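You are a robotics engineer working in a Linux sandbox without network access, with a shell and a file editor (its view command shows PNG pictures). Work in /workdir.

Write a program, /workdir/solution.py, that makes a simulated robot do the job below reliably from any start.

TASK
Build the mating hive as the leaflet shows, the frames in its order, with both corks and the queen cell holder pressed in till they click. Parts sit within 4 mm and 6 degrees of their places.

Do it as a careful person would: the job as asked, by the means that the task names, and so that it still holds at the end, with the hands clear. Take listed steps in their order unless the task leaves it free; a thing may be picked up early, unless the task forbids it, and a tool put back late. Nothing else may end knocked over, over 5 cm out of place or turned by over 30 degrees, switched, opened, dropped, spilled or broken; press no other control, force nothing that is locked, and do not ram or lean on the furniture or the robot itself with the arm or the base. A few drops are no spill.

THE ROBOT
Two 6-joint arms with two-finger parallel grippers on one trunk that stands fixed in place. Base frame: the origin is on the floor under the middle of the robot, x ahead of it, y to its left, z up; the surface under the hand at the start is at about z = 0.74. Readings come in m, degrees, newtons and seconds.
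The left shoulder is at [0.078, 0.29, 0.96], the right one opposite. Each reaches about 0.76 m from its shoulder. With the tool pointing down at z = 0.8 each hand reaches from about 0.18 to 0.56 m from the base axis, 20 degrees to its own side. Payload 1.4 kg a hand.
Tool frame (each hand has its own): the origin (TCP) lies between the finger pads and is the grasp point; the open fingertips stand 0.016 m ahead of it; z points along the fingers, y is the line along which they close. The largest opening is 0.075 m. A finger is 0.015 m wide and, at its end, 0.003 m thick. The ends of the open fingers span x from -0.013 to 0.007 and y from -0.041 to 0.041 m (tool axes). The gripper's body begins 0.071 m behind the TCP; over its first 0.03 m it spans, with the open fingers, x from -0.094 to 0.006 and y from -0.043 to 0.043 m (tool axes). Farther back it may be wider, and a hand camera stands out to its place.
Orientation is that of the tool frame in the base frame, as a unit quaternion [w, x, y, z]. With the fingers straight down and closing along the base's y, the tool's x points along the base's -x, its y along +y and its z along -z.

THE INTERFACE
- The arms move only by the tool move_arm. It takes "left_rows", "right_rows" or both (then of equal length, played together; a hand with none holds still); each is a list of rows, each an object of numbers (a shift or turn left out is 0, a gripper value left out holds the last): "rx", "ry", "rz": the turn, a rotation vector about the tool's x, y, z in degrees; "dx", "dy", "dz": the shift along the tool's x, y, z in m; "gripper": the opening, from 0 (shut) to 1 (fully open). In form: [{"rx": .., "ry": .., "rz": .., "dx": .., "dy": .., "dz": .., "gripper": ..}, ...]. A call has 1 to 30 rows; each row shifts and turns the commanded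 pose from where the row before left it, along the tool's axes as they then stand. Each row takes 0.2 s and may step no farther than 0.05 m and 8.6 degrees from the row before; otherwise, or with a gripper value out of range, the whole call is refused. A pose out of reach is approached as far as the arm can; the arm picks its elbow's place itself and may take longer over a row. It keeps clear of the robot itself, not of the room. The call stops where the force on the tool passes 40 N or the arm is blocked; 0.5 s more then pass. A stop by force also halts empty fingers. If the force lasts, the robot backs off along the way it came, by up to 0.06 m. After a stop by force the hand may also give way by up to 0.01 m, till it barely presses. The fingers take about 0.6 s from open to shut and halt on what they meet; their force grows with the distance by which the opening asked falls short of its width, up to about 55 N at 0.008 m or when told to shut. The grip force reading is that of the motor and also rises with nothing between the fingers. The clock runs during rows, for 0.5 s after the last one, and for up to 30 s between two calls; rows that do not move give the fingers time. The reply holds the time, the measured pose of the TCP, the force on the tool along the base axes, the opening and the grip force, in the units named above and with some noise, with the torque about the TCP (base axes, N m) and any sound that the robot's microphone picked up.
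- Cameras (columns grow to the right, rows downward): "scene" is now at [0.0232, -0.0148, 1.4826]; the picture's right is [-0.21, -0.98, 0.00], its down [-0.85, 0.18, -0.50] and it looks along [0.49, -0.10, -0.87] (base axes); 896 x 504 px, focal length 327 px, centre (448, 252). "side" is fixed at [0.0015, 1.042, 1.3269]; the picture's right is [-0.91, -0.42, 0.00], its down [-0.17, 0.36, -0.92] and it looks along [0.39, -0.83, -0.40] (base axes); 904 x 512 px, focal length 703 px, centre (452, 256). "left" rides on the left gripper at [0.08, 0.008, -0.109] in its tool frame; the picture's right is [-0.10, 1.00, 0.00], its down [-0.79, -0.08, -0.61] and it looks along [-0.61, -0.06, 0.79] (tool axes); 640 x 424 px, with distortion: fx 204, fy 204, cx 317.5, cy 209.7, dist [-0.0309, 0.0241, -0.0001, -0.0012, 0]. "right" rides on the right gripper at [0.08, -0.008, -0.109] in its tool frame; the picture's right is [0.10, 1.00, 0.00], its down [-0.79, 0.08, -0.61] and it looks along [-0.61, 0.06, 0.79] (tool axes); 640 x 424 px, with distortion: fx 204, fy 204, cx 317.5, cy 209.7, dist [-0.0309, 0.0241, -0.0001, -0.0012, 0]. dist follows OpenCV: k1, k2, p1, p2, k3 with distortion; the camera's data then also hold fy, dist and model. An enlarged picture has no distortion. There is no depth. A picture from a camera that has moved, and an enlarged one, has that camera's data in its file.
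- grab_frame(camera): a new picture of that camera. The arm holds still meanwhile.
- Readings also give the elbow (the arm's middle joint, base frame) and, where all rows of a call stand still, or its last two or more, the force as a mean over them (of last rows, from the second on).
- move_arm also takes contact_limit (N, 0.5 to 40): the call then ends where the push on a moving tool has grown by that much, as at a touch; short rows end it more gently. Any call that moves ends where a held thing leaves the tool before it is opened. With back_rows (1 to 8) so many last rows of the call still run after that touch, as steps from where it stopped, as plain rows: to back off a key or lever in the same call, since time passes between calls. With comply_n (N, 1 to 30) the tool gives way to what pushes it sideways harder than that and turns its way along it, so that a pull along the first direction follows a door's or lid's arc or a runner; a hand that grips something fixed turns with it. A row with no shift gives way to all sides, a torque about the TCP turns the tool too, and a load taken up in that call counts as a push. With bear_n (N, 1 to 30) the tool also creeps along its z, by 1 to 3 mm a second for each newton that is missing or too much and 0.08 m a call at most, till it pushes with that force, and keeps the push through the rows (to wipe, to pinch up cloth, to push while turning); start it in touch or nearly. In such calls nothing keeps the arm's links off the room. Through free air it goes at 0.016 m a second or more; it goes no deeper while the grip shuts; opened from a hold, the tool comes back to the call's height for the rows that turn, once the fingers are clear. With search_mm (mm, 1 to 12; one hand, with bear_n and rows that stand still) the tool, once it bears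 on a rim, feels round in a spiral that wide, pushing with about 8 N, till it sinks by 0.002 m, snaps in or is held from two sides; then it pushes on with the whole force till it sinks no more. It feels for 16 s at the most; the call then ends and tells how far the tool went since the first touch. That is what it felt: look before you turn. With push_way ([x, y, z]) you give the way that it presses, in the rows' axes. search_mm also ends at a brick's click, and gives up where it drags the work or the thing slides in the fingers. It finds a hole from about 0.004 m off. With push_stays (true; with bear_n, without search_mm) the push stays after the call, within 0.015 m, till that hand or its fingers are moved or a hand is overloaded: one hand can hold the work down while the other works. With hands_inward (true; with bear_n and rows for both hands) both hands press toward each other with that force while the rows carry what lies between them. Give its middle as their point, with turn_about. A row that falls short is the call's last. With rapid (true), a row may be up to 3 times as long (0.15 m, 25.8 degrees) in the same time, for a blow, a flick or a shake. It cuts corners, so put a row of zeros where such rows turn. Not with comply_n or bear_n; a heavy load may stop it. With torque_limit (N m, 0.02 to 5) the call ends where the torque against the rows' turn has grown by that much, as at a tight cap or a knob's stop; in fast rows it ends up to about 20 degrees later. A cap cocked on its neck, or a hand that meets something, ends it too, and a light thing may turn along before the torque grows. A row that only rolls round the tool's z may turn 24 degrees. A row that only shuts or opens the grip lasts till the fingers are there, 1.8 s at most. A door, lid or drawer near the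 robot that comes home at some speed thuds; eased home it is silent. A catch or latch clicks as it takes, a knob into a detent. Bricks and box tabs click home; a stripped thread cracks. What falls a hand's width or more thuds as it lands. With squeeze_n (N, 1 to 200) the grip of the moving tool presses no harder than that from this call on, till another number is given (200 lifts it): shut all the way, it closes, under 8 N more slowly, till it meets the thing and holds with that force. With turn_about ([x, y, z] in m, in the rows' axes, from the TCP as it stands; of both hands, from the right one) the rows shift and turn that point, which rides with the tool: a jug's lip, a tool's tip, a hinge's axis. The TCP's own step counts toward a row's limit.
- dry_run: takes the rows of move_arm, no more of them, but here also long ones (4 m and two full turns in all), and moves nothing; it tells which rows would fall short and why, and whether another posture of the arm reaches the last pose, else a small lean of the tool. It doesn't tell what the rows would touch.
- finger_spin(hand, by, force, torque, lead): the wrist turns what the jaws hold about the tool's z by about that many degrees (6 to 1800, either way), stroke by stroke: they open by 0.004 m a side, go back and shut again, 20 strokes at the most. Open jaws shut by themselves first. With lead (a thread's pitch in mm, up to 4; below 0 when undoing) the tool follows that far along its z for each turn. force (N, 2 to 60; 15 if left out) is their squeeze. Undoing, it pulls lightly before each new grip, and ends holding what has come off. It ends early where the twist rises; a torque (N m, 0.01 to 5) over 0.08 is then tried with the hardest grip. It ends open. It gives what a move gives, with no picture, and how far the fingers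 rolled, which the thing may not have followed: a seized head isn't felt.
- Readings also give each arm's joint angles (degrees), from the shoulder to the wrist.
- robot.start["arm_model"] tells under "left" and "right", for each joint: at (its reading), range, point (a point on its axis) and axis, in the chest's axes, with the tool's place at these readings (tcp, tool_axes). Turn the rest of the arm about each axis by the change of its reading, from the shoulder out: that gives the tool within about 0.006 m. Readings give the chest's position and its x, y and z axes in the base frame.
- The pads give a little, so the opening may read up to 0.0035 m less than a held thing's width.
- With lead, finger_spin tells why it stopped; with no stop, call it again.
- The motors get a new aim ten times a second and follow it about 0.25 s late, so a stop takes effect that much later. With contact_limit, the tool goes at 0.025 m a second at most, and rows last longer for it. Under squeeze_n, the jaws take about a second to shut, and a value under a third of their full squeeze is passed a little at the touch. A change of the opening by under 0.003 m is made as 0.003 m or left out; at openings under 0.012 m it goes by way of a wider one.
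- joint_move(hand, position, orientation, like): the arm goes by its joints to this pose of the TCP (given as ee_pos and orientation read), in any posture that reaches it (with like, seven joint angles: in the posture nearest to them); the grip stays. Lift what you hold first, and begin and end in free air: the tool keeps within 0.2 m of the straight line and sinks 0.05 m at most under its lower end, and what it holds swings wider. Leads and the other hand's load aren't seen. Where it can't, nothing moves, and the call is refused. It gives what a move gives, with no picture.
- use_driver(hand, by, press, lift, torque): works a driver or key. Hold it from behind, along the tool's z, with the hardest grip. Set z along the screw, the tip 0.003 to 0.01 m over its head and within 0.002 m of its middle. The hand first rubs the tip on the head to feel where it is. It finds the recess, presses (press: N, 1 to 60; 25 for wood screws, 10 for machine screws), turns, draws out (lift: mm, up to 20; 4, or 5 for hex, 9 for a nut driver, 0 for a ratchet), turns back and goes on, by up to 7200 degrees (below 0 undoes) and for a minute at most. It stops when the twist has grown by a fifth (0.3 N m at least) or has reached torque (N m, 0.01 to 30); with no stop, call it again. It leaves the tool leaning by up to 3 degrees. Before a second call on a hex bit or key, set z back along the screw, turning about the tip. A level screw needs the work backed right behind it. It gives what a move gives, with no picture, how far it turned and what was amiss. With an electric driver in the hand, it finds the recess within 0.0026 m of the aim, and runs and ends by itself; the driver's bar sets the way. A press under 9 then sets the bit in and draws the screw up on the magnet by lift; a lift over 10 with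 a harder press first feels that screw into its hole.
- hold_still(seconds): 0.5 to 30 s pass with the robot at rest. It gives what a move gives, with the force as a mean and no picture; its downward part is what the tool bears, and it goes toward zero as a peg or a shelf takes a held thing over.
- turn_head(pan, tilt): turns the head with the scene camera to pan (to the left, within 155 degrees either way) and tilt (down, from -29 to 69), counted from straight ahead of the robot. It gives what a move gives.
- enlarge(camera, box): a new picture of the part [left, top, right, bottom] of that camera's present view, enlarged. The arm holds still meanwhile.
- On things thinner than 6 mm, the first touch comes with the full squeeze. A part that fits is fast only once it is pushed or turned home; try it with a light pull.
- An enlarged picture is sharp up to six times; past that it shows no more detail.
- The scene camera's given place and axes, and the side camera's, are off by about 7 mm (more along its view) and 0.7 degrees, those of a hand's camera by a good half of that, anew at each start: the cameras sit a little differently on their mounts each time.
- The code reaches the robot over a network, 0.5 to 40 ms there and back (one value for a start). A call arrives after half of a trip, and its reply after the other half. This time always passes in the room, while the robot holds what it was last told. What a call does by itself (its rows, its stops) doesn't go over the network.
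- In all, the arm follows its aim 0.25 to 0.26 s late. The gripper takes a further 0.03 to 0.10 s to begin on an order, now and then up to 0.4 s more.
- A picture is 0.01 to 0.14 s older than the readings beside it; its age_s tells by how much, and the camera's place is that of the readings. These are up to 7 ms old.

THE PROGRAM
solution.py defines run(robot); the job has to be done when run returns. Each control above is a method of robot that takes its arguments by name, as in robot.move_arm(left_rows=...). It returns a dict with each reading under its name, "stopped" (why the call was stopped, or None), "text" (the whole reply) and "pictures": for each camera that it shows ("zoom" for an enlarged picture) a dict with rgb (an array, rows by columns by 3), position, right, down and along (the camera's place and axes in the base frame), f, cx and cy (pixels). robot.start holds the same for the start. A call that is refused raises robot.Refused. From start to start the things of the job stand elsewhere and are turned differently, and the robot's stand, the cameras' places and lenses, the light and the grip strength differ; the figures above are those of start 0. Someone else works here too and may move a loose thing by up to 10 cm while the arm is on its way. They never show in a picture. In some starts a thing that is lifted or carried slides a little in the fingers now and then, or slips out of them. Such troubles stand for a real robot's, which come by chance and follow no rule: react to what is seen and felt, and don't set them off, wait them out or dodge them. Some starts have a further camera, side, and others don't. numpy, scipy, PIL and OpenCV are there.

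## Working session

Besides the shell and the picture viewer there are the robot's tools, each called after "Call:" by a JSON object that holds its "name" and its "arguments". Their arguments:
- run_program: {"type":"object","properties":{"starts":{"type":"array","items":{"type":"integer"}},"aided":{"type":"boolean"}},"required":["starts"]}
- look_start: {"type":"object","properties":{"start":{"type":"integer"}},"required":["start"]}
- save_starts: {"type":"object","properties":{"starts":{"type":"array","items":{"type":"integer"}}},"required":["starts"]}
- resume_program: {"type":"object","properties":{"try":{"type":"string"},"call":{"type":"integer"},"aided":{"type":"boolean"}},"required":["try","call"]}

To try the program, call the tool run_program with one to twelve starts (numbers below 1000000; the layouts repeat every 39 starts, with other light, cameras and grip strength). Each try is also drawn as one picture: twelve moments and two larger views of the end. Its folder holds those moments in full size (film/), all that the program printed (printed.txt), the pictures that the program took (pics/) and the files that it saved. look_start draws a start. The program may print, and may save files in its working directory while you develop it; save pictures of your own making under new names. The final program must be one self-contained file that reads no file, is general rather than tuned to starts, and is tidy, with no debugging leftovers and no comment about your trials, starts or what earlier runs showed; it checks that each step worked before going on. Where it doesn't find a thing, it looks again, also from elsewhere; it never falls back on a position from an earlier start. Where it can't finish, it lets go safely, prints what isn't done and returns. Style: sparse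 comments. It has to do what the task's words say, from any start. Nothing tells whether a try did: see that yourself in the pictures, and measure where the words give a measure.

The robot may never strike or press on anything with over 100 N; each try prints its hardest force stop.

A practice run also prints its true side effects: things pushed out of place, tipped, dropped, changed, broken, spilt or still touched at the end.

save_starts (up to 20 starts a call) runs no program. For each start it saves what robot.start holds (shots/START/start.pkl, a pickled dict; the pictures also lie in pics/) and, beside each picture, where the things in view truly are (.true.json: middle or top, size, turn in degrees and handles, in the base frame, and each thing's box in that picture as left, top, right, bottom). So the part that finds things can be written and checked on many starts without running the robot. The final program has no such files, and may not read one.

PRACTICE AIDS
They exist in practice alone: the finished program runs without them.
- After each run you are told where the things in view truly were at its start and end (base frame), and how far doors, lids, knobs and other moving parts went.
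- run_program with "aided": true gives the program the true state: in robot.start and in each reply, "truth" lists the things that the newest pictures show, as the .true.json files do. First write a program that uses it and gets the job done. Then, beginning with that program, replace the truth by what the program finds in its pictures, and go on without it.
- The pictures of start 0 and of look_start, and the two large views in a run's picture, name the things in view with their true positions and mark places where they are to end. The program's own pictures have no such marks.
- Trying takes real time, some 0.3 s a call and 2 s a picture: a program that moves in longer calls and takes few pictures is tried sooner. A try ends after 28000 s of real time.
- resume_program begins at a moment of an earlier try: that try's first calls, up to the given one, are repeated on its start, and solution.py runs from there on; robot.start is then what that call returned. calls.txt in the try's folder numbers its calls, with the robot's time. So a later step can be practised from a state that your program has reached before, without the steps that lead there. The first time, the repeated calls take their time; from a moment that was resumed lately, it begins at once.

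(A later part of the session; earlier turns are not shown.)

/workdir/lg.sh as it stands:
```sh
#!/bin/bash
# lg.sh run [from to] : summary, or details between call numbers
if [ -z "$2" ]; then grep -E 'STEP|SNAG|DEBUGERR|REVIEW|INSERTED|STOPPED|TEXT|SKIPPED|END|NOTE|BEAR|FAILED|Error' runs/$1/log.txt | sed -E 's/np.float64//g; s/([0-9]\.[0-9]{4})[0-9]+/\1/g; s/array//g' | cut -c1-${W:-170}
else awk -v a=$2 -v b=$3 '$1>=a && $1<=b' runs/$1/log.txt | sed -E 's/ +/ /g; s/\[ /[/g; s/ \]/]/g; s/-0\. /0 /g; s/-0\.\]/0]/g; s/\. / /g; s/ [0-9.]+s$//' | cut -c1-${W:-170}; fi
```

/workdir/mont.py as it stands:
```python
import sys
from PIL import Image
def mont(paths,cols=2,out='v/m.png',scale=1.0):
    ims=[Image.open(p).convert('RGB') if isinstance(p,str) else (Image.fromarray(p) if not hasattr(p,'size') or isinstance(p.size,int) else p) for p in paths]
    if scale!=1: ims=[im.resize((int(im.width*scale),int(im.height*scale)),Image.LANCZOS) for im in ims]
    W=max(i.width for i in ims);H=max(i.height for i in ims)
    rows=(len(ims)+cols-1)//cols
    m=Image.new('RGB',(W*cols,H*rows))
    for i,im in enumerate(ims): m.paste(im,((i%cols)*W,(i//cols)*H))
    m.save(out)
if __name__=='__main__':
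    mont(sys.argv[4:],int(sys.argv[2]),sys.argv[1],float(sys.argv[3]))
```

```bash
cd /workdir; W=230 ./lg.sh 023_start103 789 880; ls runs/023_start103 | head -20; ls runs/023_start103/film
```

```text
 789 look r f516 arm[0 0.3 0.6 -0.1 -0.2 -0.1] m0.68 | holder 0.88/118 [0.4 -0.1 -1.1 0.2 -0.2 0.] BAD side wall 0.29/102
 789 STEP 18 roof real 2767s clock 1762
 789 PLAN roof right place 6.1 [0.4 0 62.4] y z [-0.7 0 -0.7] S [494.9 -240.2 868.7]
 790 grip r [38.] ->38.1
 791 take_aim r moved [0.1 0 0 0 0 0] sag [0 0.3 -0.3 0.4 0 0.2] -> [0 0.2 -0.2 0.4 0 0.2]
 793 go r [-28 53 61 44 128 54.] qerr [0.1 0 0.1 0.5 -0.3 0.1] sag [-0.1 0.3 -0.3 -0.1 0.3 0.]
 794 look r f210 arm[1.6 4.8 -2.2 0.9 -0.3 0.4] m0.95 | roof 0.97/320 [0.2 -1.1 0 -0.1 0.1 -0.2]
 795 go r [-29 56 62 39 129 53.] qerr [-0.2 0.1 0 -0.2 0.2 -0.1] sag [0 0.1 -0.3 0.1 0.1 0.1]
 796 look r f210 arm[-0.4 -0.2 -0.4 0.1 0 0] m0.88 | roof 0.91/309 [0.4 0.1 0 -0.1 0.1 0.2]
 797 glide r err [0.2 0 2.2 -0.3 0 -0.8] F [0.1 0.7 1.3]
 798 look r f210 arm[1 0.4 -0.1 0.2 -0.1 0.1] m0.93 | roof 0.95/285 [-0.7 1.2 0.1 -0.1 0 -0.1]
 799 glide r err [-0.8 0.5 -2.4 0 0.3 -0.4] F [6 -2.9 -1.4]
 800 look r f210 arm[-0.4 0.2 -0.9 0 0.1 0] m0.86 | roof 0.89/190 [0.2 -0.3 0 0 0 0.1]
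 801 glide r err [-1.2 0.5 -3 0 0.3 -0.5] F [-1 -0.2 -1.3]
 802 look r f210 arm[0 0 0 0 0 0] m0.87 | roof 0.91/192 [0 -0.2 -0.1 0 0 0]
 803 grip r [30 22 17 0 0.] ->19.6
 804 glide r err [-1.9 2.3 -6.5 0.5 0.6 0.2] F [0.9 0.7 -4.3]
 805 look r f210 arm[0 0 0 0 0 0.] m0.89 | held 0.91/330 [-0.1 -0.1 -2.5 -0.1 -0.4 0.3]
 806 STOPPED stopped in row 6 (right hand): the held thing left the tool; the commanded pose is now the measured one
 806 SNAG stopped in row 6 (right hand): the held thing left the tool; the commanded pose is now the measured one ['insert', 'reach', 'go', 'follow', 'play']
 806 RECOVER
 807 grip r [38.] ->38.1
 808 glide r err [3 -1.2 -0.6 -0.2 -0.4 0.1] F [4.7 -2.3 0.9]
 809 take_aim r moved [0.1 0.2 -0.7 0.1 -0.1 0.] sag [0 0.1 -0.3 0.1 0.1 0.1] -> [0 0.2 -0.5 0.2 0.2 0.1]
 810 go r [-110 0 65 85 90 0.] qerr [0.4 0.1 -0.2 -0.3 0.7 0.7] sag [-0.3 0.1 -0.3 0.5 -0.5 -0.6]
 817 NOTE search [] missing []
 817 REVIEW missing [] [('roof', array([501.8, -649.5, 776.1])), ('leaflet', array([742.4, -276.3, 875.5]))]
 817 NOTE scan ['roof']
 819 go r [-33 48 44 67 101 20.] qerr [-0.5 0.3 -1 0.9 -0.3 -0.5] sag [0.1 -0.2 0.7 -0.4 -0.2 -0.1]
 820 look r f312 arm[0 0 0 0 0 0.] m0.00
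 820 NOTE search [('roof', array([507.2, -726.4, 779.2]), array([-0., 0., 1.]), np.True_)] missing []
 820 PLAN roof right place 9.7 [0.4 0 62.4] y z [-0.7 0 -0.7] S [494.9 -240.2 868.7]
 821 grip r [38.] ->38.1
 822 go r [-34 57 54 38 123 39.] qerr [0.2 -0.1 0.4 0.2 -0.5 -0.3] sag [-0.1 -0.1 0.3 -0.5 0.4 0.2]
 823 look r f210 arm[1.3 1.6 -0.6 0.1 0.1 0.3] m0.77 | roof 0.79/322 [-0.4 0.4 0 0 0 -0.1]
 824 go r [-35 60 55 34 123 39.] qerr [0 0.2 -0.1 -0.1 0.3 0.2] sag [0 -0.3 0.5 -0.4 0 0.]
 825 look r f210 arm[-0.9 0 -0.2 0.1 0.1 0] m0.76 | roof 0.78/311 [0.6 -0.9 0.1 -0.1 0 0.1]
 826 glide r err [0.1 0 3.6 -0.6 -0.3 -0.5] F [-4.6 4 1.]
 827 look r f210 arm[1.1 0.8 0.7 0.1 -0.1 0.2] m0.82 | roof 0.84/288 [-0.5 0.4 0.1 -0.1 0 -0.1]
 828 glide r err [0 0.1 2.4 -0.2 -0.2 -0.3] F [1.6 0.7 0.1]
 829 look r f210 arm[0 0.1 -0.5 0 0 0.] m0.83 | roof 0.85/285 [-0.1 0.1 0 0 0 0]
 830 grip r [30 22 17 0 0.] ->19.6
 831 glide r err [-2 1.6 -5 0.4 0.5 -0.1] F [1 -0.5 -3.8]
 832 look r f210 arm[0 0 0 0 0 0.] m0.80 | held 0.82/338 [1 0 1.3 -0.1 0.1 -0.1]
 835 go r [-7 0 106 74 44 -100.] qerr [0.1 -0.4 0.6 -0.1 0.2 0.4] sag [-0.1 0.1 -0.2 -0.3 -0.2 -0.4]
 836 look r f210 arm[0 0 0 0 0 0.] m0.66 | hive 0.00/0 [0 0 0 0 0 0.] | held 0.68/334 [-0.6 0.2 0.6 0 0 -0.2]
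 837 go r [-5 28 72 77 43 -97.] qerr [-0.1 0 0.2 -0.3 0.3 0.1] sag [0 0.1 -0.3 0 -0.4 -0.5]
 838 look r f210 arm[-1.1 2.9 0.9 0.3 0.1 0.3] m0.76 | hive 0.00/0 [0 0 0 0 0 0.] | held 0.79/331 [0.1 0.2 -0.4 0.6 -0.6 0.3]
 839 OVERSEE load 0.37/413 kin 0.64/914 [array([-0.7, 0.4, 0 , 0 , 0 , -0.5]), array([0.8, -0.6, 0.4, 0 , -0.1, -1.])]
 839 OVERSEE load 0.38/413 kin 0.64/932 [array([-0.7, 0.4, 0 , 0 , 0 , -0.5]), array([0.8, -1.2, 0.4, 0 , -0.1, -1.1])]
 839 hive moved [0 0 0 0 0 0.] rel [-13.4 0.6 212.9] yaw 0.4 
 840 glide r err [-0.2 -0.1 1 -0.2 0.2 0.1] F [-0.3 1.4 -0.2]
 841 glide r err [0.1 -0.1 -0.4 0.1 0 0.2] F [0.3 -0.9 -1.9]
 842 look r f210 arm[0 0 0 0 0 0.] m0.71 | hive 0.00/0 [0 0 0 0 0 0.] | held 0.73/333 [1 -0.1 -0.6 -0.1 0.1 0.2]
 843 OVERSEE load 0.41/413 kin 0.55/544 [array([-1 , 1.4, 0 , 0 , 0 , -0.3]), array([0.7, -3 , 0.2, 0 , 0 , -0.9])]
 843 OVERSEE load 0.41/413 kin 0.55/546 [array([-1 , 1.5, 0 , 0 , 0 , -0.3]), array([0.7, -3.1, 0.1, 0 , 0 , -0.9])]
 843 hive moved [0 0 0 0 0 0.] rel [-7.1 1.2 178.] yaw 0.3 
 845 look r f210 arm[0 0 0 0 0 0.] m0.74 | hive 0.00/0 [0 0 0 0 0 0.] | held 0.76/333 [-0.5 0 -0.2 0.1 -0.2 -0.1]
 846 OVERSEE load 0.34/415 kin 0.50/426 [array([-1.6, 2.6, 0 , 0 , 0 , -0.5]), array([1.8, -4.1, 0.4, 0 , 0 , -1.5])]
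 846 OVERSEE load 0.37/414 kin 0.49/506 [array([-1.7, 3 , 0 , 0 , 0 , -0.5]), array([1.7, -8.3, 0.3, 0 , 0 , -1.5])]
 846 hive moved [0 0 0 0 0 0.] rel [-6.3 2.7 166.3] yaw 0.2 
 847 glide r err [-3.7 2.7 5.1 1 0.8 0.] F [-4.8 0.4 0.5]
 848 look r f210 arm[0 0 0 0 0 0.] m0.71 | hive 0.00/0 [0 0 0 0 0 0.] | held 0.72/333 [0 0 0 0 0.1 0.]
 849 OVERSEE load 0.37/416 kin 0.49/409 [array([-1.5, 1.4, 0 , 0 , 0 , -0.4]), array([1.8, -5.2, 0.4, 0 , 0 , -1.5])]
 849 OVERSEE load 0.36/415 kin 0.48/415 [array([-1.7, 2.6, 0 , 0 , 0 , -0.5]), array([2 , -4.5, 0.3, 0 , 0 , -1.5])]
 849 hive moved [0 0 0 0 0 0.] rel [-5.6 3.3 166.] yaw 0.0 
 851 glide r err [-3.3 3.2 4.8 1 0.7 -0.1] F [-5.9 0.3 1.4]
 852 look r f210 arm[0 0 0 0 0 0.] m0.71 | hive 0.00/0 [0 0 0 0 0 0.] | held 0.72/333 [-0.1 0 0 0 0 0]
 853 OVERSEE load 0.36/414 kin 0.51/373 [array([-1.4, 2.3, 0 , 0 , 0 , -0.5]), array([2 , -2.5, 0.4, 0 , 0 , -1.5])]
 853 OVERSEE load 0.36/416 kin 0.51/436 [array([-1.4, 2.6, 0 , 0 , 0 , -0.5]), array([2 , -5.6, 0.3, 0 , 0 , -1.5])]
 853 hive moved [0 0 0 0 0 0.] rel [-5 3.8 165.7] yaw -0.1 
 855 glide r err [-3.2 3.2 5 1.2 0.8 0.] F [-5.4 0.3 1.4]
 856 look r f210 arm[0 0 0 0 0 0.] m0.71 | hive 0.00/0 [0 0 0 0 0 0.] | held 0.72/334 [-0.1 0 0.1 0 0 0.]
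 857 OVERSEE load 0.35/417 kin 0.51/346 [array([-1.1, 1.2, 0 , 0 , 0 , -0.3]), array([1.8, -2.1, 0.3, 0 , 0 , -1.4])]
 857 OVERSEE load 0.39/415 kin 0.48/455 [array([-1.4, 1.9, 0 , 0 , 0 , -0.4]), array([1.8, -7.3, 0.2, 0 , 0 , -1.5])]
 857 hive moved [0 0 0 0 0 0.] rel [-5.1 3.8 165.9] yaw 0.0 
 859 glide r err [-3.6 3.8 4.9 1.3 0.7 -0.1] F [-5.4 0.6 2.]
 860 look r f210 arm[0 0 0 0 0 0.] m0.70 | hive 0.00/0 [0 0 0 0 0 0.] | held 0.72/334 [0 0 0 0 0 0]
 861 OVERSEE load 0.34/415 kin 0.49/335 [array([-1.1, 1.2, 0 , 0 , 0 , -0.3]), array([2 , -1.6, 0.4, 0 , 0 , -1.3])]
 861 OVERSEE load 0.34/415 kin 0.49/335 [array([-1.1, 1.2, 0 , 0 , 0 , -0.3]), array([2.1, -1.5, 0.4, 0 , 0 , -1.3])]
 861 hive moved [0 0 0 0 0 0.] rel [-5.4 4.6 165.8] yaw -0.1 
 863 glide r err [-3.3 3.2 4.8 1.1 0.7 -0.1] F [-6.1 0 1.5]
 864 look r f210 arm[0 0 0 0 0 0.] m0.70 | hive 0.00/0 [0 0 0 0 0 0.] | held 0.72/335 [0.1 0 -0.1 0 0 0]
 865 OVERSEE load 0.37/414 kin 0.50/379 [array([-1.5, 2.6, 0 , 0 , 0 , -0.5]), array([2 , -2.7, 0.4, 0 , 0 , -1.5])]
 865 OVERSEE load 0.37/416 kin 0.51/347 [array([-1.1, 1.5, 0 , 0 , 0 , -0.3]), array([2 , -2.6, 0.3, 0 , 0 , -1.4])]
 865 hive moved [0 0 0 0 0 0.] rel [-5.1 4.1 165.7] yaw -0.1 
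 866 glide r err [-0.4 0.8 1.1 0.3 -0.1 0.1] F [-5.6 1.6 -2.2]
 867 grip r [22 38.] ->38.1
 868 glide r err [1.4 0.7 0 -0.1 -0.8 -0.2] F [-0.9 0.1 -1.3]
 868 before confirm [-0.4 5.9 2.5 1.4 0.6 -0.2]
 869 look r f210 arm[0.1 -0.8 0.1 0.3 0 0.] m0.62 | roof 0.51/318 [-4.1 0.5 -4.4 1.6 -0.3 -0.1]
 869 SNAG the roof does not sit at its place ['run', 'step', 'advance', 'insert', 'confirm']
 869 RECOVER
 870 grip r [38.1] ->38.1
 871 glide r err [2 2.4 0.6 0.3 -0.9 0.] F [-2.5 1.6 -1.8]
 873 go r [-110 0 65 85 90 0.] qerr [-0.2 -0.4 0.2 -0.2 -0.7 -0.6] sag [0.2 0.3 -0.4 -0.1 0.5 0.4]
 880 NOTE search [('roof', array([587.3, -391.2, 776.4]), array([0 , 0.1, 1.]), np.False_)] missing []
 880 REVIEW missing [] [('leaflet', array([1003.5, 161.7, 875.5])), ('roof', array([587.3, -391.2, 776.4]))]
 880 NOTE scan ['roof']
calls.txt
ck_-1.pkl
ck_00.pkl
ck_01.pkl
ck_02.pkl
ck_03.pkl
ck_04.pkl
ck_05.pkl
ck_06.pkl
ck_07.pkl
ck_08.pkl
ck_09.pkl
ck_10.pkl
ck_100.pkl
ck_11.pkl
ck_12.pkl
ck_13.pkl
ck_14.pkl
ck_15.pkl
ck_16.pkl
00_0s.png
01_66s.png
02_130s.png
03_217s.png
04_365s.png
05_584s.png
06_815s.png
07_1065s.png
08_1315s.png
09_1629s.png
10_2007s.png
11_2368s.png
```

```bash
cd /workdir; cat src/i_arm.py; cat z_debug.py
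```

```text
# ---------------------------------------------------------------- moving an arm

PARKED = np.array([-110.0, 0, 65, 85, 90, 0])
MARKS = np.array([(0, 0, 16), (-95, 0, -50), (95, 0, -130), (-44, 0, -166)]) * MM
STILL = {'dx': 0.0}


class Snag(Exception):
    """A step didn't go as it should."""


def bent(q):
    """Keeps the joints within their ranges and the elbow a little bent, since the force readings run wild where it is straight."""
    return (q + max(26.5 - q[2], 0) * np.array([0, -0.49, 1, -0.51, 0, 0])).clip(Q_LOW + 0.3, Q_HIGH - 0.3)


def route(chain, room, start, goal, width, load, other):
    """Joint angles to pass through on a clear way, which keeps the more distance the farther it is from its ends."""
    marks = np.vstack([MARKS, load[::max(1, len(load) // 8)]])
    ends = placed(chain.forward(np.array([start, goal]))[0], marks)
    low = np.r_[Q_LOW[:2], min(34, start[2], goal[2]) - 0.5, Q_LOW[3:]]

    def free(q, ease):
        T = chain.forward(q)[0]
        away = np.linalg.norm(placed(T, marks)[:, None] - ends, axis=-1).max(-1).min(-1) / ease
        grade = np.digitize(away, (0.025, 0.05, 0.09))
        good = room.clear(chain, q, width, grade, load if len(load) else None) & np.all((q > low) & (q < Q_HIGH), 1)
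        good[good] = apart(*balls(chain, q[good], width, load[::3]), *other) > np.array([-0.02, -0.005, 0.01, 0.03])[grade[good]]
        return good | (away < 0.008)

    def farthest(a, b, ease):
        """How much of the way from a to b is clear, from 0 to 1."""
        sweep = np.linalg.norm(np.diff(placed(chain.forward(np.linspace(a, b, 5))[0], marks), axis=0), axis=-1).max(1).sum()
        s = np.linspace(0, 1, int(sweep / 0.009) + 3)
        for some in np.split(np.arange(1, len(s)), [4, 14, 40]):
            good = free(a + s[some, None] * (b - a), ease) if len(some) else np.ones(1, bool)
            if not good.all():
                return s[some[good.argmin()] - 1]
        return 1

    def length(path):
        return np.linalg.norm(np.diff(path, axis=0) * (1, 1, 0.8, 0.6, 0.5, 0.3), axis=-1).sum(0)

    def shortened(path, ease):
        kept = [0]
        while kept[-1] < len(path) - 1:
            i = kept[-1]
            kept.append(next(k for k in range(len(path) - 1, i, -1) if k == i + 1 or farthest(path[i], path[k], ease) == 1))
        return [path[k] for k in kept]

    if farthest(start, goal, 1) == 1:
        return [start, goal]
    trees, found = ([[start]], [[goal]]), []
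    for k in range(1500):
        ease = 1 + k // 300 * 0.6
        mine, theirs = trees[k % 2], trees[1 - k % 2]
        branch = mine[RNG.integers(len(mine))]
        T, far = chain.forward(branch[-1])[0][0], RNG.uniform(0.04, 0.14)
        if k % 6 < 2 or k < 8:
            step = Z * RNG.uniform(0.2, 1) - T[:3, 2] * RNG.uniform(0, 1) * (k > 1) + RNG.normal(0, min(0.03 * k, 0.5), 3)
            aim = chain.solve(shifted(T, far * unit(step)))[0][0]
        else:
            aim = branch[-1] + far * (RNG.normal(0, 130, 6) - (0, 130, 0, 0, 0, 0)) + (theirs[0][0] - branch[-1]) * RNG.uniform(-0.7, 0.7, 6).clip(0)
        share = farthest(branch[-1], aim, ease)
        if share > 0.2:
            mine.append(branch + [branch[-1] + (aim - branch[-1]) * share * 0.9])
            for match in sorted(theirs, key=lambda t: length([mine[-1][-1], t[-1]]) + 0.3 * length(t))[:2]:
                if farthest(mine[-1][-1], match[-1], ease) == 1:
                    found.append(shortened((mine[-1] + match[::-1])[::1 - 2 * (k % 2)], ease))
        if len(found) > 3 or found and k > 100:
            return min(found, key=length)
    raise Snag('no clear way for the %s arm' % chain.hand)


def enlarged(robot, camera, T, pts):
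    """A picture from a camera at T, enlarged so far that it still takes in these points."""
    lens = robot.start['pictures'][camera]
    size = np.array(lens['rgb'].shape[1::-1])
    local = carry(inv(T), pts)
    px = (local[:, :2] / local[:, 2:].clip(0.02) * lens['f'] + (lens['cx'], lens['cy'])).clip(0, size)
    half = size / 2 * np.clip(np.max((np.ptp(px, axis=0) + 40) / size), 250 / size[0], 0.96)
    middle = ((px.min(0) + px.max(0)) / 2).clip(half, size - half)
    return View(robot.enlarge(camera=camera, box=[int(v) for v in (*middle - half, *middle + half)])['pictures']['zoom'])


class Arm(Chain):
    """An arm: its joints read q, are told aim and stay short of it by sag; its tool is truly at T and holds load at G."""

    def __init__(self, robot, hand):
        super().__init__(hand)
        self.robot, self.other, self.view = robot, None, None
        self.q, self.load, self.G, self.opening, self.lost, self.clicked, self.bias = None, None, None, 0.075, False, False, 0.0
        self.note(robot.start)
        self.aim, self.sag, self.adrift = self.q, np.zeros(6), False
        self.eye = inv(self.T) @ View(robot.start['pictures'][hand]).told

    def note(self, reply):
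        read = pose(reply[self.hand + '_ee_pos'], Rotation.from_quat(np.roll(reply[self.hand + '_orientation'], -1)).as_matrix())
        q = arm_solve(self.hand, read)[0][0]
        if self.q is not None and np.linalg.norm(q - self.q) > 0.1:
            self.travel(np.linalg.norm(q - self.q))
        self.q, self.width, self.force = q, reply[self.hand + '_gripper_width'], np.array(reply[self.hand + '_contact_force'])
        self.update()

    def update(self):
        self.T = self.forward(self.q)[0][0]
        if self.load is not None:
            self.load.T = self.T @ inv(self.G)

    def play(self, qs, extra=(STILL,), **options):
        """Sends the joints through qs, one row each."""
        aims = [self.aim] + [bent(q + self.sag) for q in qs]
        Ts = arm_chain(self.hand, np.array(aims))[0]
        steps = [inv(a) @ b for a, b in zip(Ts, Ts[1:])]
        rows = [dict(zip(('dx', 'dy', 'dz', 'rx', 'ry', 'rz'), np.r_[D[:3, 3], np.degrees(rotvec(D))].tolist())) for D in steps] + list(extra)
        self.lost = False
        for some in np.array_split(np.arange(len(rows)), (len(rows) + 29) // 30):
            reply = self.robot.move_arm(**{self.hand + '_rows': [rows[i] for i in some]}, **options)
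            self.clicked |= 'snap' in reply['text'] or 'click' in reply['text']
            self.note(reply)
            self.other.note(reply)
            if reply['stopped'] or 'out of reach' in reply['text']:
                self.aim, self.adrift, self.lost = self.q, True, 'left the tool' in (reply['stopped'] or '')
                raise Snag(reply['stopped'] or 'the %s arm falls short' % self.hand)
            self.aim = aims[min(some[-1] + 1, len(qs))]

    def take_aim(self):
        """Rows are steps from the last aim, which is not known for sure after a stop. This sets it anew."""
        aim = bent(self.q + self.sag.clip(-1.2, 1.2))
        T = arm_chain(self.hand, aim)[0][0]
        with contextlib.suppress(self.robot.Refused):
            self.note(self.robot.joint_move(hand=self.hand, position=T[:3, 3].tolist(), like=np.insert(aim, 2, 0).tolist(),
                                            orientation=np.roll(Rotation.from_matrix(T[:3, :3]).as_quat(), 1).tolist()))
            self.aim, self.sag, self.adrift = aim, aim - self.q, False

    def rows(self, qs, pace):
        """Thins out a dense path to rows of at most pace metres."""
        qs = np.asarray(qs)
        pts = placed(arm_chain(self.hand, qs)[0], np.vstack([np.eye(3), -np.eye(3)]) * 0.25)
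        count = np.r_[0, np.cumsum(np.linalg.norm(np.diff(pts, axis=0), axis=-1).max(1) / pace + 1e-9)]
        ticks = np.linspace(0, count[-1], int(count[-1]) + 2)[1:]
        return list(np.column_stack([np.interp(ticks, count, joint) for joint in qs.T]))

    def shake(self, q, size):
        """Rows of a dying shake, which leaves the joints in the middle of their friction and play."""
        return [q + size * a * np.array([1, -0.7, 0.7, 1, 1, 1.3]) for a in np.repeat([1, -0.75, 0.55, -0.4, 0.27, -0.15, 0], 2) if size]

    def follow(self, nodes, shake):
        if self.adrift:
            self.take_aim()
        qs, nodes = [], [self.aim - self.sag] + nodes
        for a, b in zip(nodes, nodes[1:]):
            dense = np.linspace(a, b, 100)
            pts = placed(arm_chain(self.hand, dense)[0], MARKS)
            rest = np.minimum(*[np.linalg.norm(pts - end, axis=-1).max(1) for end in pts[[0, -1]]])
            qs += self.rows(dense, np.minimum(0.012 + 0.3 * rest[1:], 0.033))
        self.play(qs + self.shake(qs[-1], shake))
        self.sag = self.aim - self.q
        shift, angle = gap(*arm_chain(self.hand, np.array([self.aim, self.q]))[0])
        self.adrift = shift > 0.015 or angle > 2.5
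        if shift > 0.035 or angle > 6:
            self.take_aim()
            raise Snag('the %s arm lags behind' % self.hand)

    def line(self, T, pace):
        """Rows for a straight move of the aim to a true pose."""
        first = self.aim - self.sag
        start = self.forward(first)[0][0]
        qs, spare = self.solve([blend(start, T, s) for s in np.linspace(0, 1, 12)])
        if spare[-1] < -4 or np.abs(np.diff(qs, axis=0)).max() > 25:
            raise Snag('out of reach of the %s arm' % self.hand)
        return self.rows(np.vstack([first, qs[1:]]), pace)

    def glide(self, T, pace=0.008, shake=0.0):
        qs = self.line(T, pace)
        self.play(qs + self.shake(qs[-1], shake))
        caught = gap(self.T, T)[0] > 5 * MM and self.force[2] > 8
        if shake and not caught:
            self.sag = self.aim - self.q

    def back_off(self):
        """Draws the tool back along its fingers, and leans it where the arm's reach asks for that."""
        Ts = [self.T @ at(0, 0, -STAND_OFF * share) @ turn(Y, lean) for share in (1, 0.5) for lean in (0, -5, 5, -10, 10, -18, 18)]
        spare = self.solve(Ts)[1].clip(max=3)
        if spare.max() > -3:
            self.glide(Ts[spare.argmax()])

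    def bear(self, force):
        """Presses straight down."""
        self.play([], [STILL] * 12, bear_n=force, push_way=(-self.T[2, :3]).tolist())
        self.aim, self.adrift = self.q, True

    def grip(self, *widths):
        self.play([], [{'gripper': float(np.clip(w / 0.075, 0, 1))} for w in widths] + [STILL])

    def body(self):
        """The gripper and its load, as things that hide others."""
        return gripper(self.T, self.width) + [self.load] * (self.load is not None)

    def held(self):
        return Holds([self.G], [self.hold.width], [self.hold.opening], [0])

    def carried(self):
        return np.zeros((0, 3)) if self.load is None else carry(inv(self.G), outline(self.load.name))

    def picture(self, pts):
        self.view = enlarged(self.robot, self.hand, self.T @ self.eye, pts)
        self.view.T = self.T @ self.eye
        return self.view

    def find_fingers(self):
        """Finds how the camera truly sits, from the outline of the open fingers."""
        view = self.picture(carry(self.T, np.array([(0, 55, 16), (0, -55, 16), (0, 0, -35)]) * MM))
        fingers, roots = gripper(self.T, self.width, FINGER_FACE)[:2], Thing('', Shape([block((-100, 8), 170, (-80, -40), 'black')]), self.T)
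        if merit_of(fit([view], fingers, [roots], [Unknown([view], view.T[:3, 3], leeway(3.2, 0.25))])) < 0.7:
            return False
        self.eye = inv(self.T) @ view.T
        return True


# ======== dev only
import pickle, time, os, sys, traceback
from PIL import Image
np.set_printoptions(precision=1, suppress=True, linewidth=200)
LOG = open('log.txt', 'w'); T00 = time.time()
class Spy:
    def __init__(s, robot): s.r = robot; s.n = 0; s.start = robot.start; s.Refused = robot.Refused; s.last = robot.start
    def __getattr__(s, k):
        def f(**kw):
            if time.time() - T00 > CAP: raise TimeoutError
            s.n += 1
            try: r = getattr(s.r, k)(**kw)
            except s.Refused as e: log('SNAG REFUSED', k, str(e)[:200]); raise
            if 'clock' in r and k not in ('enlarge', 'grab_frame'): s.last = r
            if r.get('truth'): s.truth = r['truth']
            if r.get('stopped'): log('STOPPED', r['stopped'])
            t = r.get('text', '')
            if 'bear_n' in kw: log('BEAR', {k: v for k, v in kw.items() if 'rows' not in k}, [ln[:400] for ln in t.split('\n') if not ln.startswith(('left_', 'right_', 'chest', 'head', 'clock'))])
            else:
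                for ln in t.split('\n'):
                    if any(w in ln.lower() for w in ('sound', 'click', 'thud', 'heard', 'short', 'crack')): log('TEXT', ln[:200])
            return r
        return f
def log(*a): print('%4d' % SPY.n, *a, file=LOG, flush=True)
def draw(v, things, hiders=(), most=1500):
    im = v.rgb.copy()
    e = Edges(v, things, hiders, 4, most)
    if len(e.uv):
        f, s = e.match(np.zeros(len(e.uv)), 2)
        for (u, w), ok in zip(np.round(e.uv).astype(int), (np.abs(f) < 1.6) & (s > 0.15)):
            im[w:w + 2, u:u + 2] = (0, 255, 255) if ok else (255, 0, 255)
    return im
def d6(A, B):
    D = inv(A) @ B
    return np.r_[D[:3, 3] * 1e3, np.degrees(rotvec(D))]
def w6(A, B): return np.r_[(B - A)[:3, 3] * 1e3, np.degrees(rotvec(B @ inv(A)))]
def wrap(cls, name, before=None, after=None):
    f = getattr(cls, name)
    def g(*a, **k):
        try: c = before(*a, **k) if before else None
        except Exception as e: log('DEBUGERR', name, repr(e)); c = None
        r = f(*a, **k)
        try:
            if after: after(c, r, *a, **k)
        except Exception as e: log('DEBUGERR', name, repr(e))
        return r
    setattr(cls, name, g)
def _pic(c, r, arm, *a, **k): arm.lastview = r
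wrap(Arm, 'picture', after=_pic)
TN = {'feeder': 'frame feeder', 'dark frame': 'dark comb frame', 'wax frame': 'wax sheet frame', 'dummy': 'dummy board', 'roof': 'hive roof'}
def truth_line(b, ts):
    out = ''
    tr = SPY.truth['things'] if isinstance(SPY.truth, dict) else SPY.truth
    for t in ts:
        if t is None: continue
        c = [(np.linalg.norm(np.array(e['centre']) - t.centre), e) for e in tr if 'centre' in e and TN.get(t.name, t.name) == e.get('name')]
        if c:
            d, e = min(c, key=lambda x: x[0]); out += ' T:%s%s' % (t.name[:4], ((t.centre - e['centre']) * 1e3).round())
    return out
def _b(b, arm, pts, target=None, *a, **k): return arm.T, arm.G, target and target.T, time.process_time(), state(b), (arm.hand, pts, target and b.world.things.index(target), a, k)
def _a(c, r, b, arm, pts, target=None, *a, **k):
    sh = r; held = r.get(arm.load, (0, 0))
    s = 'look %s f%d arm%s m%.2f' % (arm.hand[0], arm.lastview.f, w6(c[0], arm.T), merit_of(sh) if sh else -1)
    if target is not None: s += ' | %s %.2f/%d %s' % (target.name, *sh.get(target, (0, 0)), w6(c[2], target.T))
    if arm.load is not None and arm.bias: s += ' bias%+.0f' % arm.bias
    if arm.load is not None: s += ' | held %.2f/%d %s' % (*held, d6(c[1], arm.G))
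    if getattr(SPY.__dict__.get('truth'), '__len__', None): s += truth_line(b, [arm.load, target])
    bad = ['%s %.2f/%d' % (t.name, *v) for t, v in sh.items() if v[0] < 0.3 and v[1] >= 40 and t is not target and t is not arm.load]
    log(s, *(['BAD'] + bad if bad else []), '%.1fs' % (time.process_time() - c[3]))
    pickle.dump(dict(st=c[4], args=c[5], after=state(b), pic={**arm.lastview.pic, 'rgb': cv2.imencode('.png', arm.lastview.rgb, [cv2.IMWRITE_PNG_COMPRESSION, 1])[1]}), open('l%04d.pkl' % SPY.n, 'wb'))
wrap(Builder, 'look', _b, _a)
wrap(View, '__init__', after=lambda c, r, v, pic: setattr(v, 'pic', {k: pic[k] for k in ('f', 'cx', 'cy', 'position', 'along', 'down')}))
_fit = fit
def fit(views, things, hiders, unknowns, *a, **k):
    r = _fit(views, things, hiders, unknowns, *a, **k)
    if sys._getframe(1).f_code.co_name == 'oversee':
        v = views[0]
        log('OVERSEE load %.2f/%d kin %.2f/%d' % (*r[things[0]], merit_of({t: r[t] for t in things[1:]}), sum(r[t][1] for t in things[1:])), [u.ways @ u.x * np.repeat([1e3, 57.3], 3) for u in unknowns])
        Image.fromarray(draw(v, things, hiders, 700)).save('o%04d.jpg' % SPY.n, quality=85)
    return r
def _oa(c, r, b, arm):
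    h = b.world['hive']; out = ''
    if getattr(SPY.__dict__.get('truth'), '__len__', None):
        tr = SPY.truth['things'] if isinstance(SPY.truth, dict) else SPY.truth
        out = [(e['name'], e.get('centre'), e.get('turn', e.get('yaw'))) for e in tr if e['name'] in ('hive roof', 'crown board') or 'base' in e['name'] or 'floor' in e['name']]
    log('  hive moved', w6(c, h.T), 'rel', (arm.load.centre - h.T[:3, 3]) * 1e3, 'yaw %.1f' % ((yaw_of(arm.load.T) - yaw_of(h.T) + 90) % 180 - 90), out)
wrap(Builder, 'oversee', lambda b, arm: b.world['hive'].T, _oa)
def _g(c, r, arm, T, *a, **k): log('  glide', arm.hand[0], 'err', w6(T, arm.T), 'F', arm.force)
wrap(Arm, 'glide', after=_g)
wrap(Arm, 'take_aim', lambda arm: (arm.T, arm.sag), lambda c, r, arm: log('  take_aim', arm.hand[0], 'moved', w6(c[0], arm.T), 'sag', c[1], '->', arm.sag))
wrap(Arm, 'grip', after=lambda c, r, arm, *w: log('  grip', arm.hand[0], np.array(w) * 1e3, '->%.1f' % (arm.width * 1e3)))
wrap(Builder, 'go', lambda *a: time.process_time(), lambda c, r, b, arm, q, *a: log('  go', arm.hand[0], q.round(0), 'qerr', arm.q - q, 'sag', arm.sag, '%.1fs' % (time.process_time() - c)))
wrap(Arm, 'bear', lambda arm, *a, **k: arm.T, lambda c, r, arm, *a, **k: log('  bear moved', w6(c, arm.T), 'F', arm.force, 'tool z', arm.T[:3, 2], 'w %.1f' % (arm.width * 1e3)))
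def note(name):
    wrap(Builder, name, lambda b, *a: log('NOTE', name, *[getattr(x, 'name', getattr(x, 'hand', '')) for x in a], *[x.centre * 1e3 for x in a if isinstance(x, Thing)], *[x for x in a if isinstance(x, list) and len(x) < 3]))
for _n in ('fetch', 'set_aside', 'shove', 'scan', 'press', 'put_aside', 'hand_over', 'set_down', 'finish', 'prepare'): note(_n)
wrap(Slider, 'best', after=lambda c, p, sl, *a: log('NOTE slide', p.kind, p.cost, p.chain and p.chain.hand, p.S is not None and w6(sl.thing.T, p.S)))
def _cf(b, arm, part, place): log('  before confirm', w6(place(), part.T)); return place
wrap(Builder, 'confirm', _cf)
def _se(c, r, w, view, *a, **k):
    log('NOTE search', [(t.name, t.centre * 1e3, t.T[2, :3], t.sure) for t in w.things if t not in c], 'missing', w.missing())
    Image.fromarray(draw(view, w.known(), most=400)).save('s%04d.jpg' % SPY.n, quality=85)
wrap(World, 'search', lambda w, *a, **k: list(w.things), _se)
def _p(c, p, pl, starts, *a):
    if np.isfinite(p.cost):
        G = p.hold.G; log('PLAN', pl.name, p.chain.hand, p.kind, '%.1f' % p.cost, carry(G, [0, 0, .008]) * 1e3, 'xyz'[np.abs(G[:3, 1]).argmax()], 'z', G[:3, 2], 'S', p.S[:3, 3] * 1e3, '%.1fs' % (time.process_time() - c))
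    else: log('PLAN', pl.name, 'NONE', [len(h) for h in starts.values()])
wrap(Planner, 'plan', lambda *a: time.process_time(), _p)
wrap(Builder, 'insert', after=lambda c, r, b, arm, *a: log('INSERTED', 'clicked' * arm.clicked))
wrap(Arm, 'find_fingers', lambda arm: arm.eye, lambda c, r, arm: log('fingers', r, d6(c, arm.eye)))
def _rv(c, r, w, view):
    log('REVIEW missing', w.missing(), [(t.name, t.centre * 1e3) for t in w.known() if t not in c or gap(c[t], t.T)[0] > 0.002])
    Image.fromarray(draw(view, w.known(), most=400)).save('r%04d.jpg' % SPY.n, quality=85)
wrap(World, 'review', lambda w, v: {t: t.T for t in w.known()}, _rv)
wrap(Builder, 'recover', lambda b: log('RECOVER'))
def _sn(s, *a):
    Exception.__init__(s, *a); log('SNAG', *a, [f.name for f in traceback.extract_stack() if f.name not in ('g', '_sn', 'persist')][-5:])
Snag.__init__ = _sn
def state(b):
    w = b.world; idx = {id(t): i for i, t in enumerate(w.things)}
    return pickle.dumps(dict(things=[{**{k: v for k, v in t.__dict__.items() if k not in ('shape', 'base')}, 'base': idx.get(id(t.base))} for t in w.things],
              platform=w.platform.T, world={k: v for k, v in w.__dict__.items() if k not in ('things', 'platform')}, builder={k: v for k, v in b.__dict__.items() if k not in ('robot', 'world', 'arms', 'tried', 'attempt', 'homes')},
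              arms=[{**{k: v for k, v in a.__dict__.items() if k not in ('robot', 'other', 'load', 'lastview', 'view', 'hold', 'source')}, 'load': idx.get(id(a.load)), 'hold': a.hold.__dict__ if a.load else None} for a in b.arms]))
def save(b, tag):
    try: pickle.dump(dict(st=state(b), lens={h: {**b.robot.start['pictures'][h]} for h in HANDS}, n=SPY.n, tag=tag), open('ck_%s.pkl' % tag, 'wb'))
    except Exception as e: log('DEBUGERR save', repr(e))
def restore(b, st):
    st = pickle.loads(st); w = b.world; w.things = []
    for d in st['things']:
        t = Thing(d['name'], SHAPES[d['name']]); t.__dict__.update(d); w.things.append(t)
    for t in w.things: t.base = None if t.base is None else w.things[t.base]
    w.platform.T = st.get('platform', np.eye(4)); w.__dict__.update(st['world']); b.__dict__.update(st['builder'])
    for a, d in zip(b.arms, st['arms']):
        a.__dict__.update(d)
        if a.load is not None: a.load = w.things[a.load]; a.hold = Holds(**a.hold)
def load(robot, st):
    robot.start = {**robot.start, 'pictures': st['lens']}
    b = Builder(robot); restore(b, st['st'])
    for a in b.arms: a.note(robot.start)
    return b
def run(robot):
    global SPY
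    skip = SKIP + PER.get(tuple(robot.start['left_ee_pos']), [])
    SPY = robot = Spy(robot)
    try:
        if CKPT:
            st = pickle.loads(CKPT); SPY.n = st['n']; b = load(robot, st); first = int(st['tag'])
        else:
            b = Builder(robot); b.begin(); first = -1; log('platform', w6(np.eye(4), b.world.platform.T), [a.shift * 1e3 for a in b.arms])
        if first < 0 and -1 not in skip:
            save(b, '-1')
            try: b.persist(b.prepare)
            except Snag as e: log('SKIPPED prepare', e)
        for k, (name, local) in enumerate(STEPS):
            if k < first or k > LAST or k in skip: continue
            save(b, '%02d' % k); log('STEP', k, name, 'real %.0fs clock %.0f' % (time.time() - T00, SPY.last['clock']))
            try: b.persist(b.step, name, local)
            except Snag as e:
                if any(a.load for a in b.arms) or 'wall' in name or 'crown' in name: raise
                log('SKIPPED', name, e); print('SKIPPED', name)
        save(b, '%02d' % (LAST + 1))
        b.persist(b.put_back)
    except Exception as e:
        log('FAILED', traceback.format_exc()[-900:]); save(b, 'fail'); print('FAILED', repr(e)[:200])
    if time.time() - T00 < CAP: b.finish()
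    log('END real %.0fs' % (time.time() - T00), [(t.name, t.centre * 1e3) for t in b.world.known() if t.name in ('hive', 'roof')])
```

```bash
cd /workdir; ls runs/023_start103/*.jpg | tail -50 | tr '\n' ' '; python3 mont.py /tmp/m.jpg 2 0.8 runs/023_start103/o0839.jpg runs/023_start103/o0843.jpg runs/023_start103/o0849.jpg runs/023_start103/o0865.jpg
```

```text
runs/023_start103/o0839.jpg runs/023_start103/o0843.jpg runs/023_start103/o0846.jpg runs/023_start103/o0849.jpg runs/023_start103/o0853.jpg runs/023_start103/o0857.jpg runs/023_start103/o0861.jpg runs/023_start103/o0865.jpg runs/023_start103/r0340.jpg runs/023_start103/r0388.jpg runs/023_start103/r0817.jpg runs/023_start103/r0880.jpg runs/023_start103/r0912.jpg runs/023_start103/r0939.jpg runs/023_start103/r0955.jpg runs/023_start103/r0976.jpg runs/023_start103/r0997.jpg runs/023_start103/s0013.jpg runs/023_start103/s0340.jpg runs/023_start103/s0388.jpg runs/023_start103/s0817.jpg runs/023_start103/s0820.jpg runs/023_start103/s0880.jpg runs/023_start103/s0883.jpg runs/023_start103/s0887.jpg runs/023_start103/s0889.jpg runs/023_start103/s0892.jpg runs/023_start103/s0894.jpg runs/023_start103/s0896.jpg runs/023_start103/s0901.jpg runs/023_start103/s0912.jpg runs/023_start103/s0916.jpg runs/023_start103/s0923.jpg runs/023_start103/s0925.jpg runs/023_start103/s0928.jpg runs/023_start103/s0939.jpg runs/023_start103/s0943.jpg runs/023_start103/s0955.jpg runs/023_start103/s0959.jpg runs/023_start103/s0965.jpg runs/023_start103/s0976.jpg runs/023_start103/s0980.jpg runs/023_start103/s0997.jpg runs/023_start103/s1000.jpg runs/023_start103/s1005.jpg 
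```

View /tmp/m.jpg

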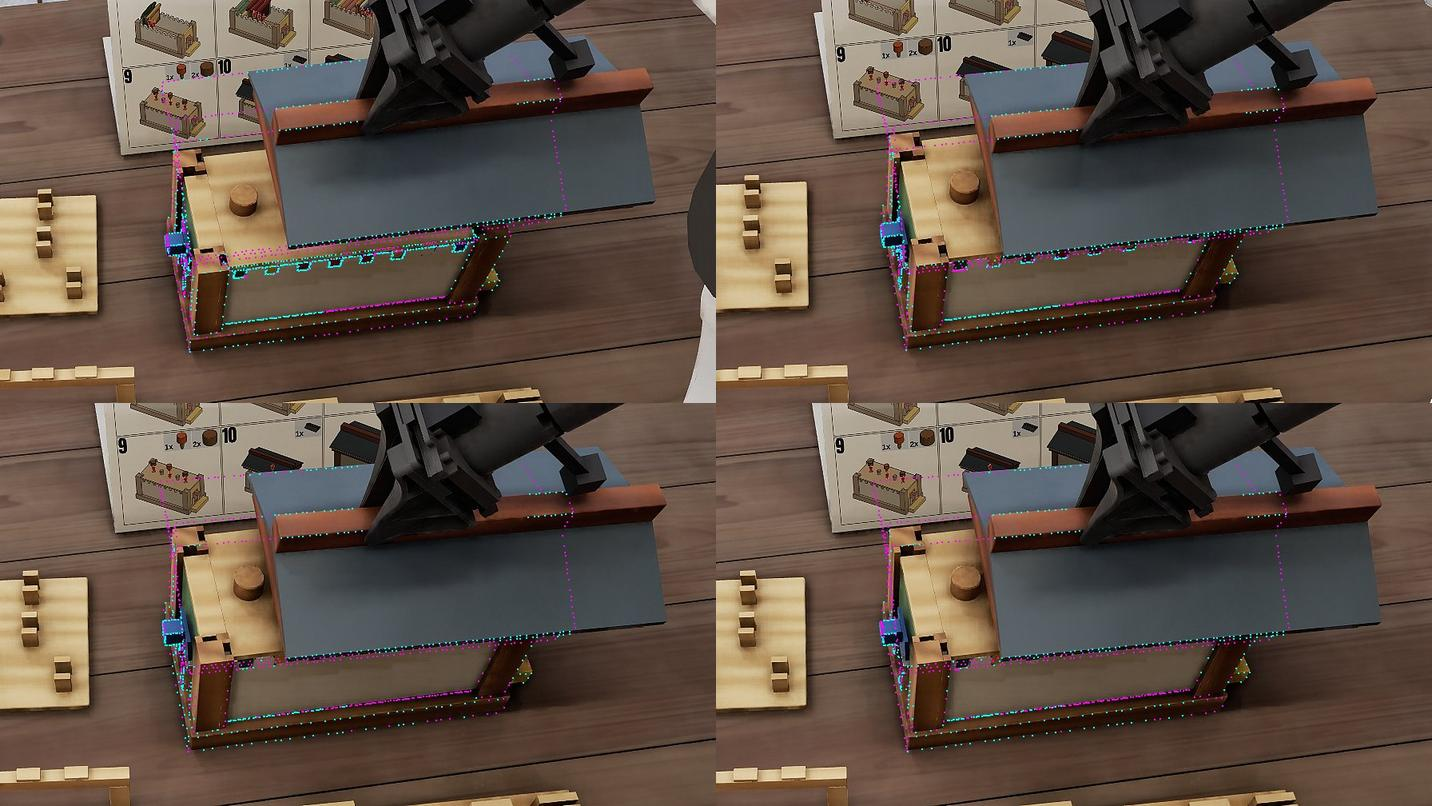

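```bash
cd /workdir; python3 mont.py /tmp/m.jpg 2 0.7 runs/023_start103/s0817.jpg runs/023_start103/s0820.jpg runs/023_start103/s0880.jpg runs/023_start103/s0901.jpg; python3 -c "
from PIL import Image; print(Image.open('/tmp/m.jpg').size)"
```

```text
(3694, 1386)
```

View /tmp/m.jpg

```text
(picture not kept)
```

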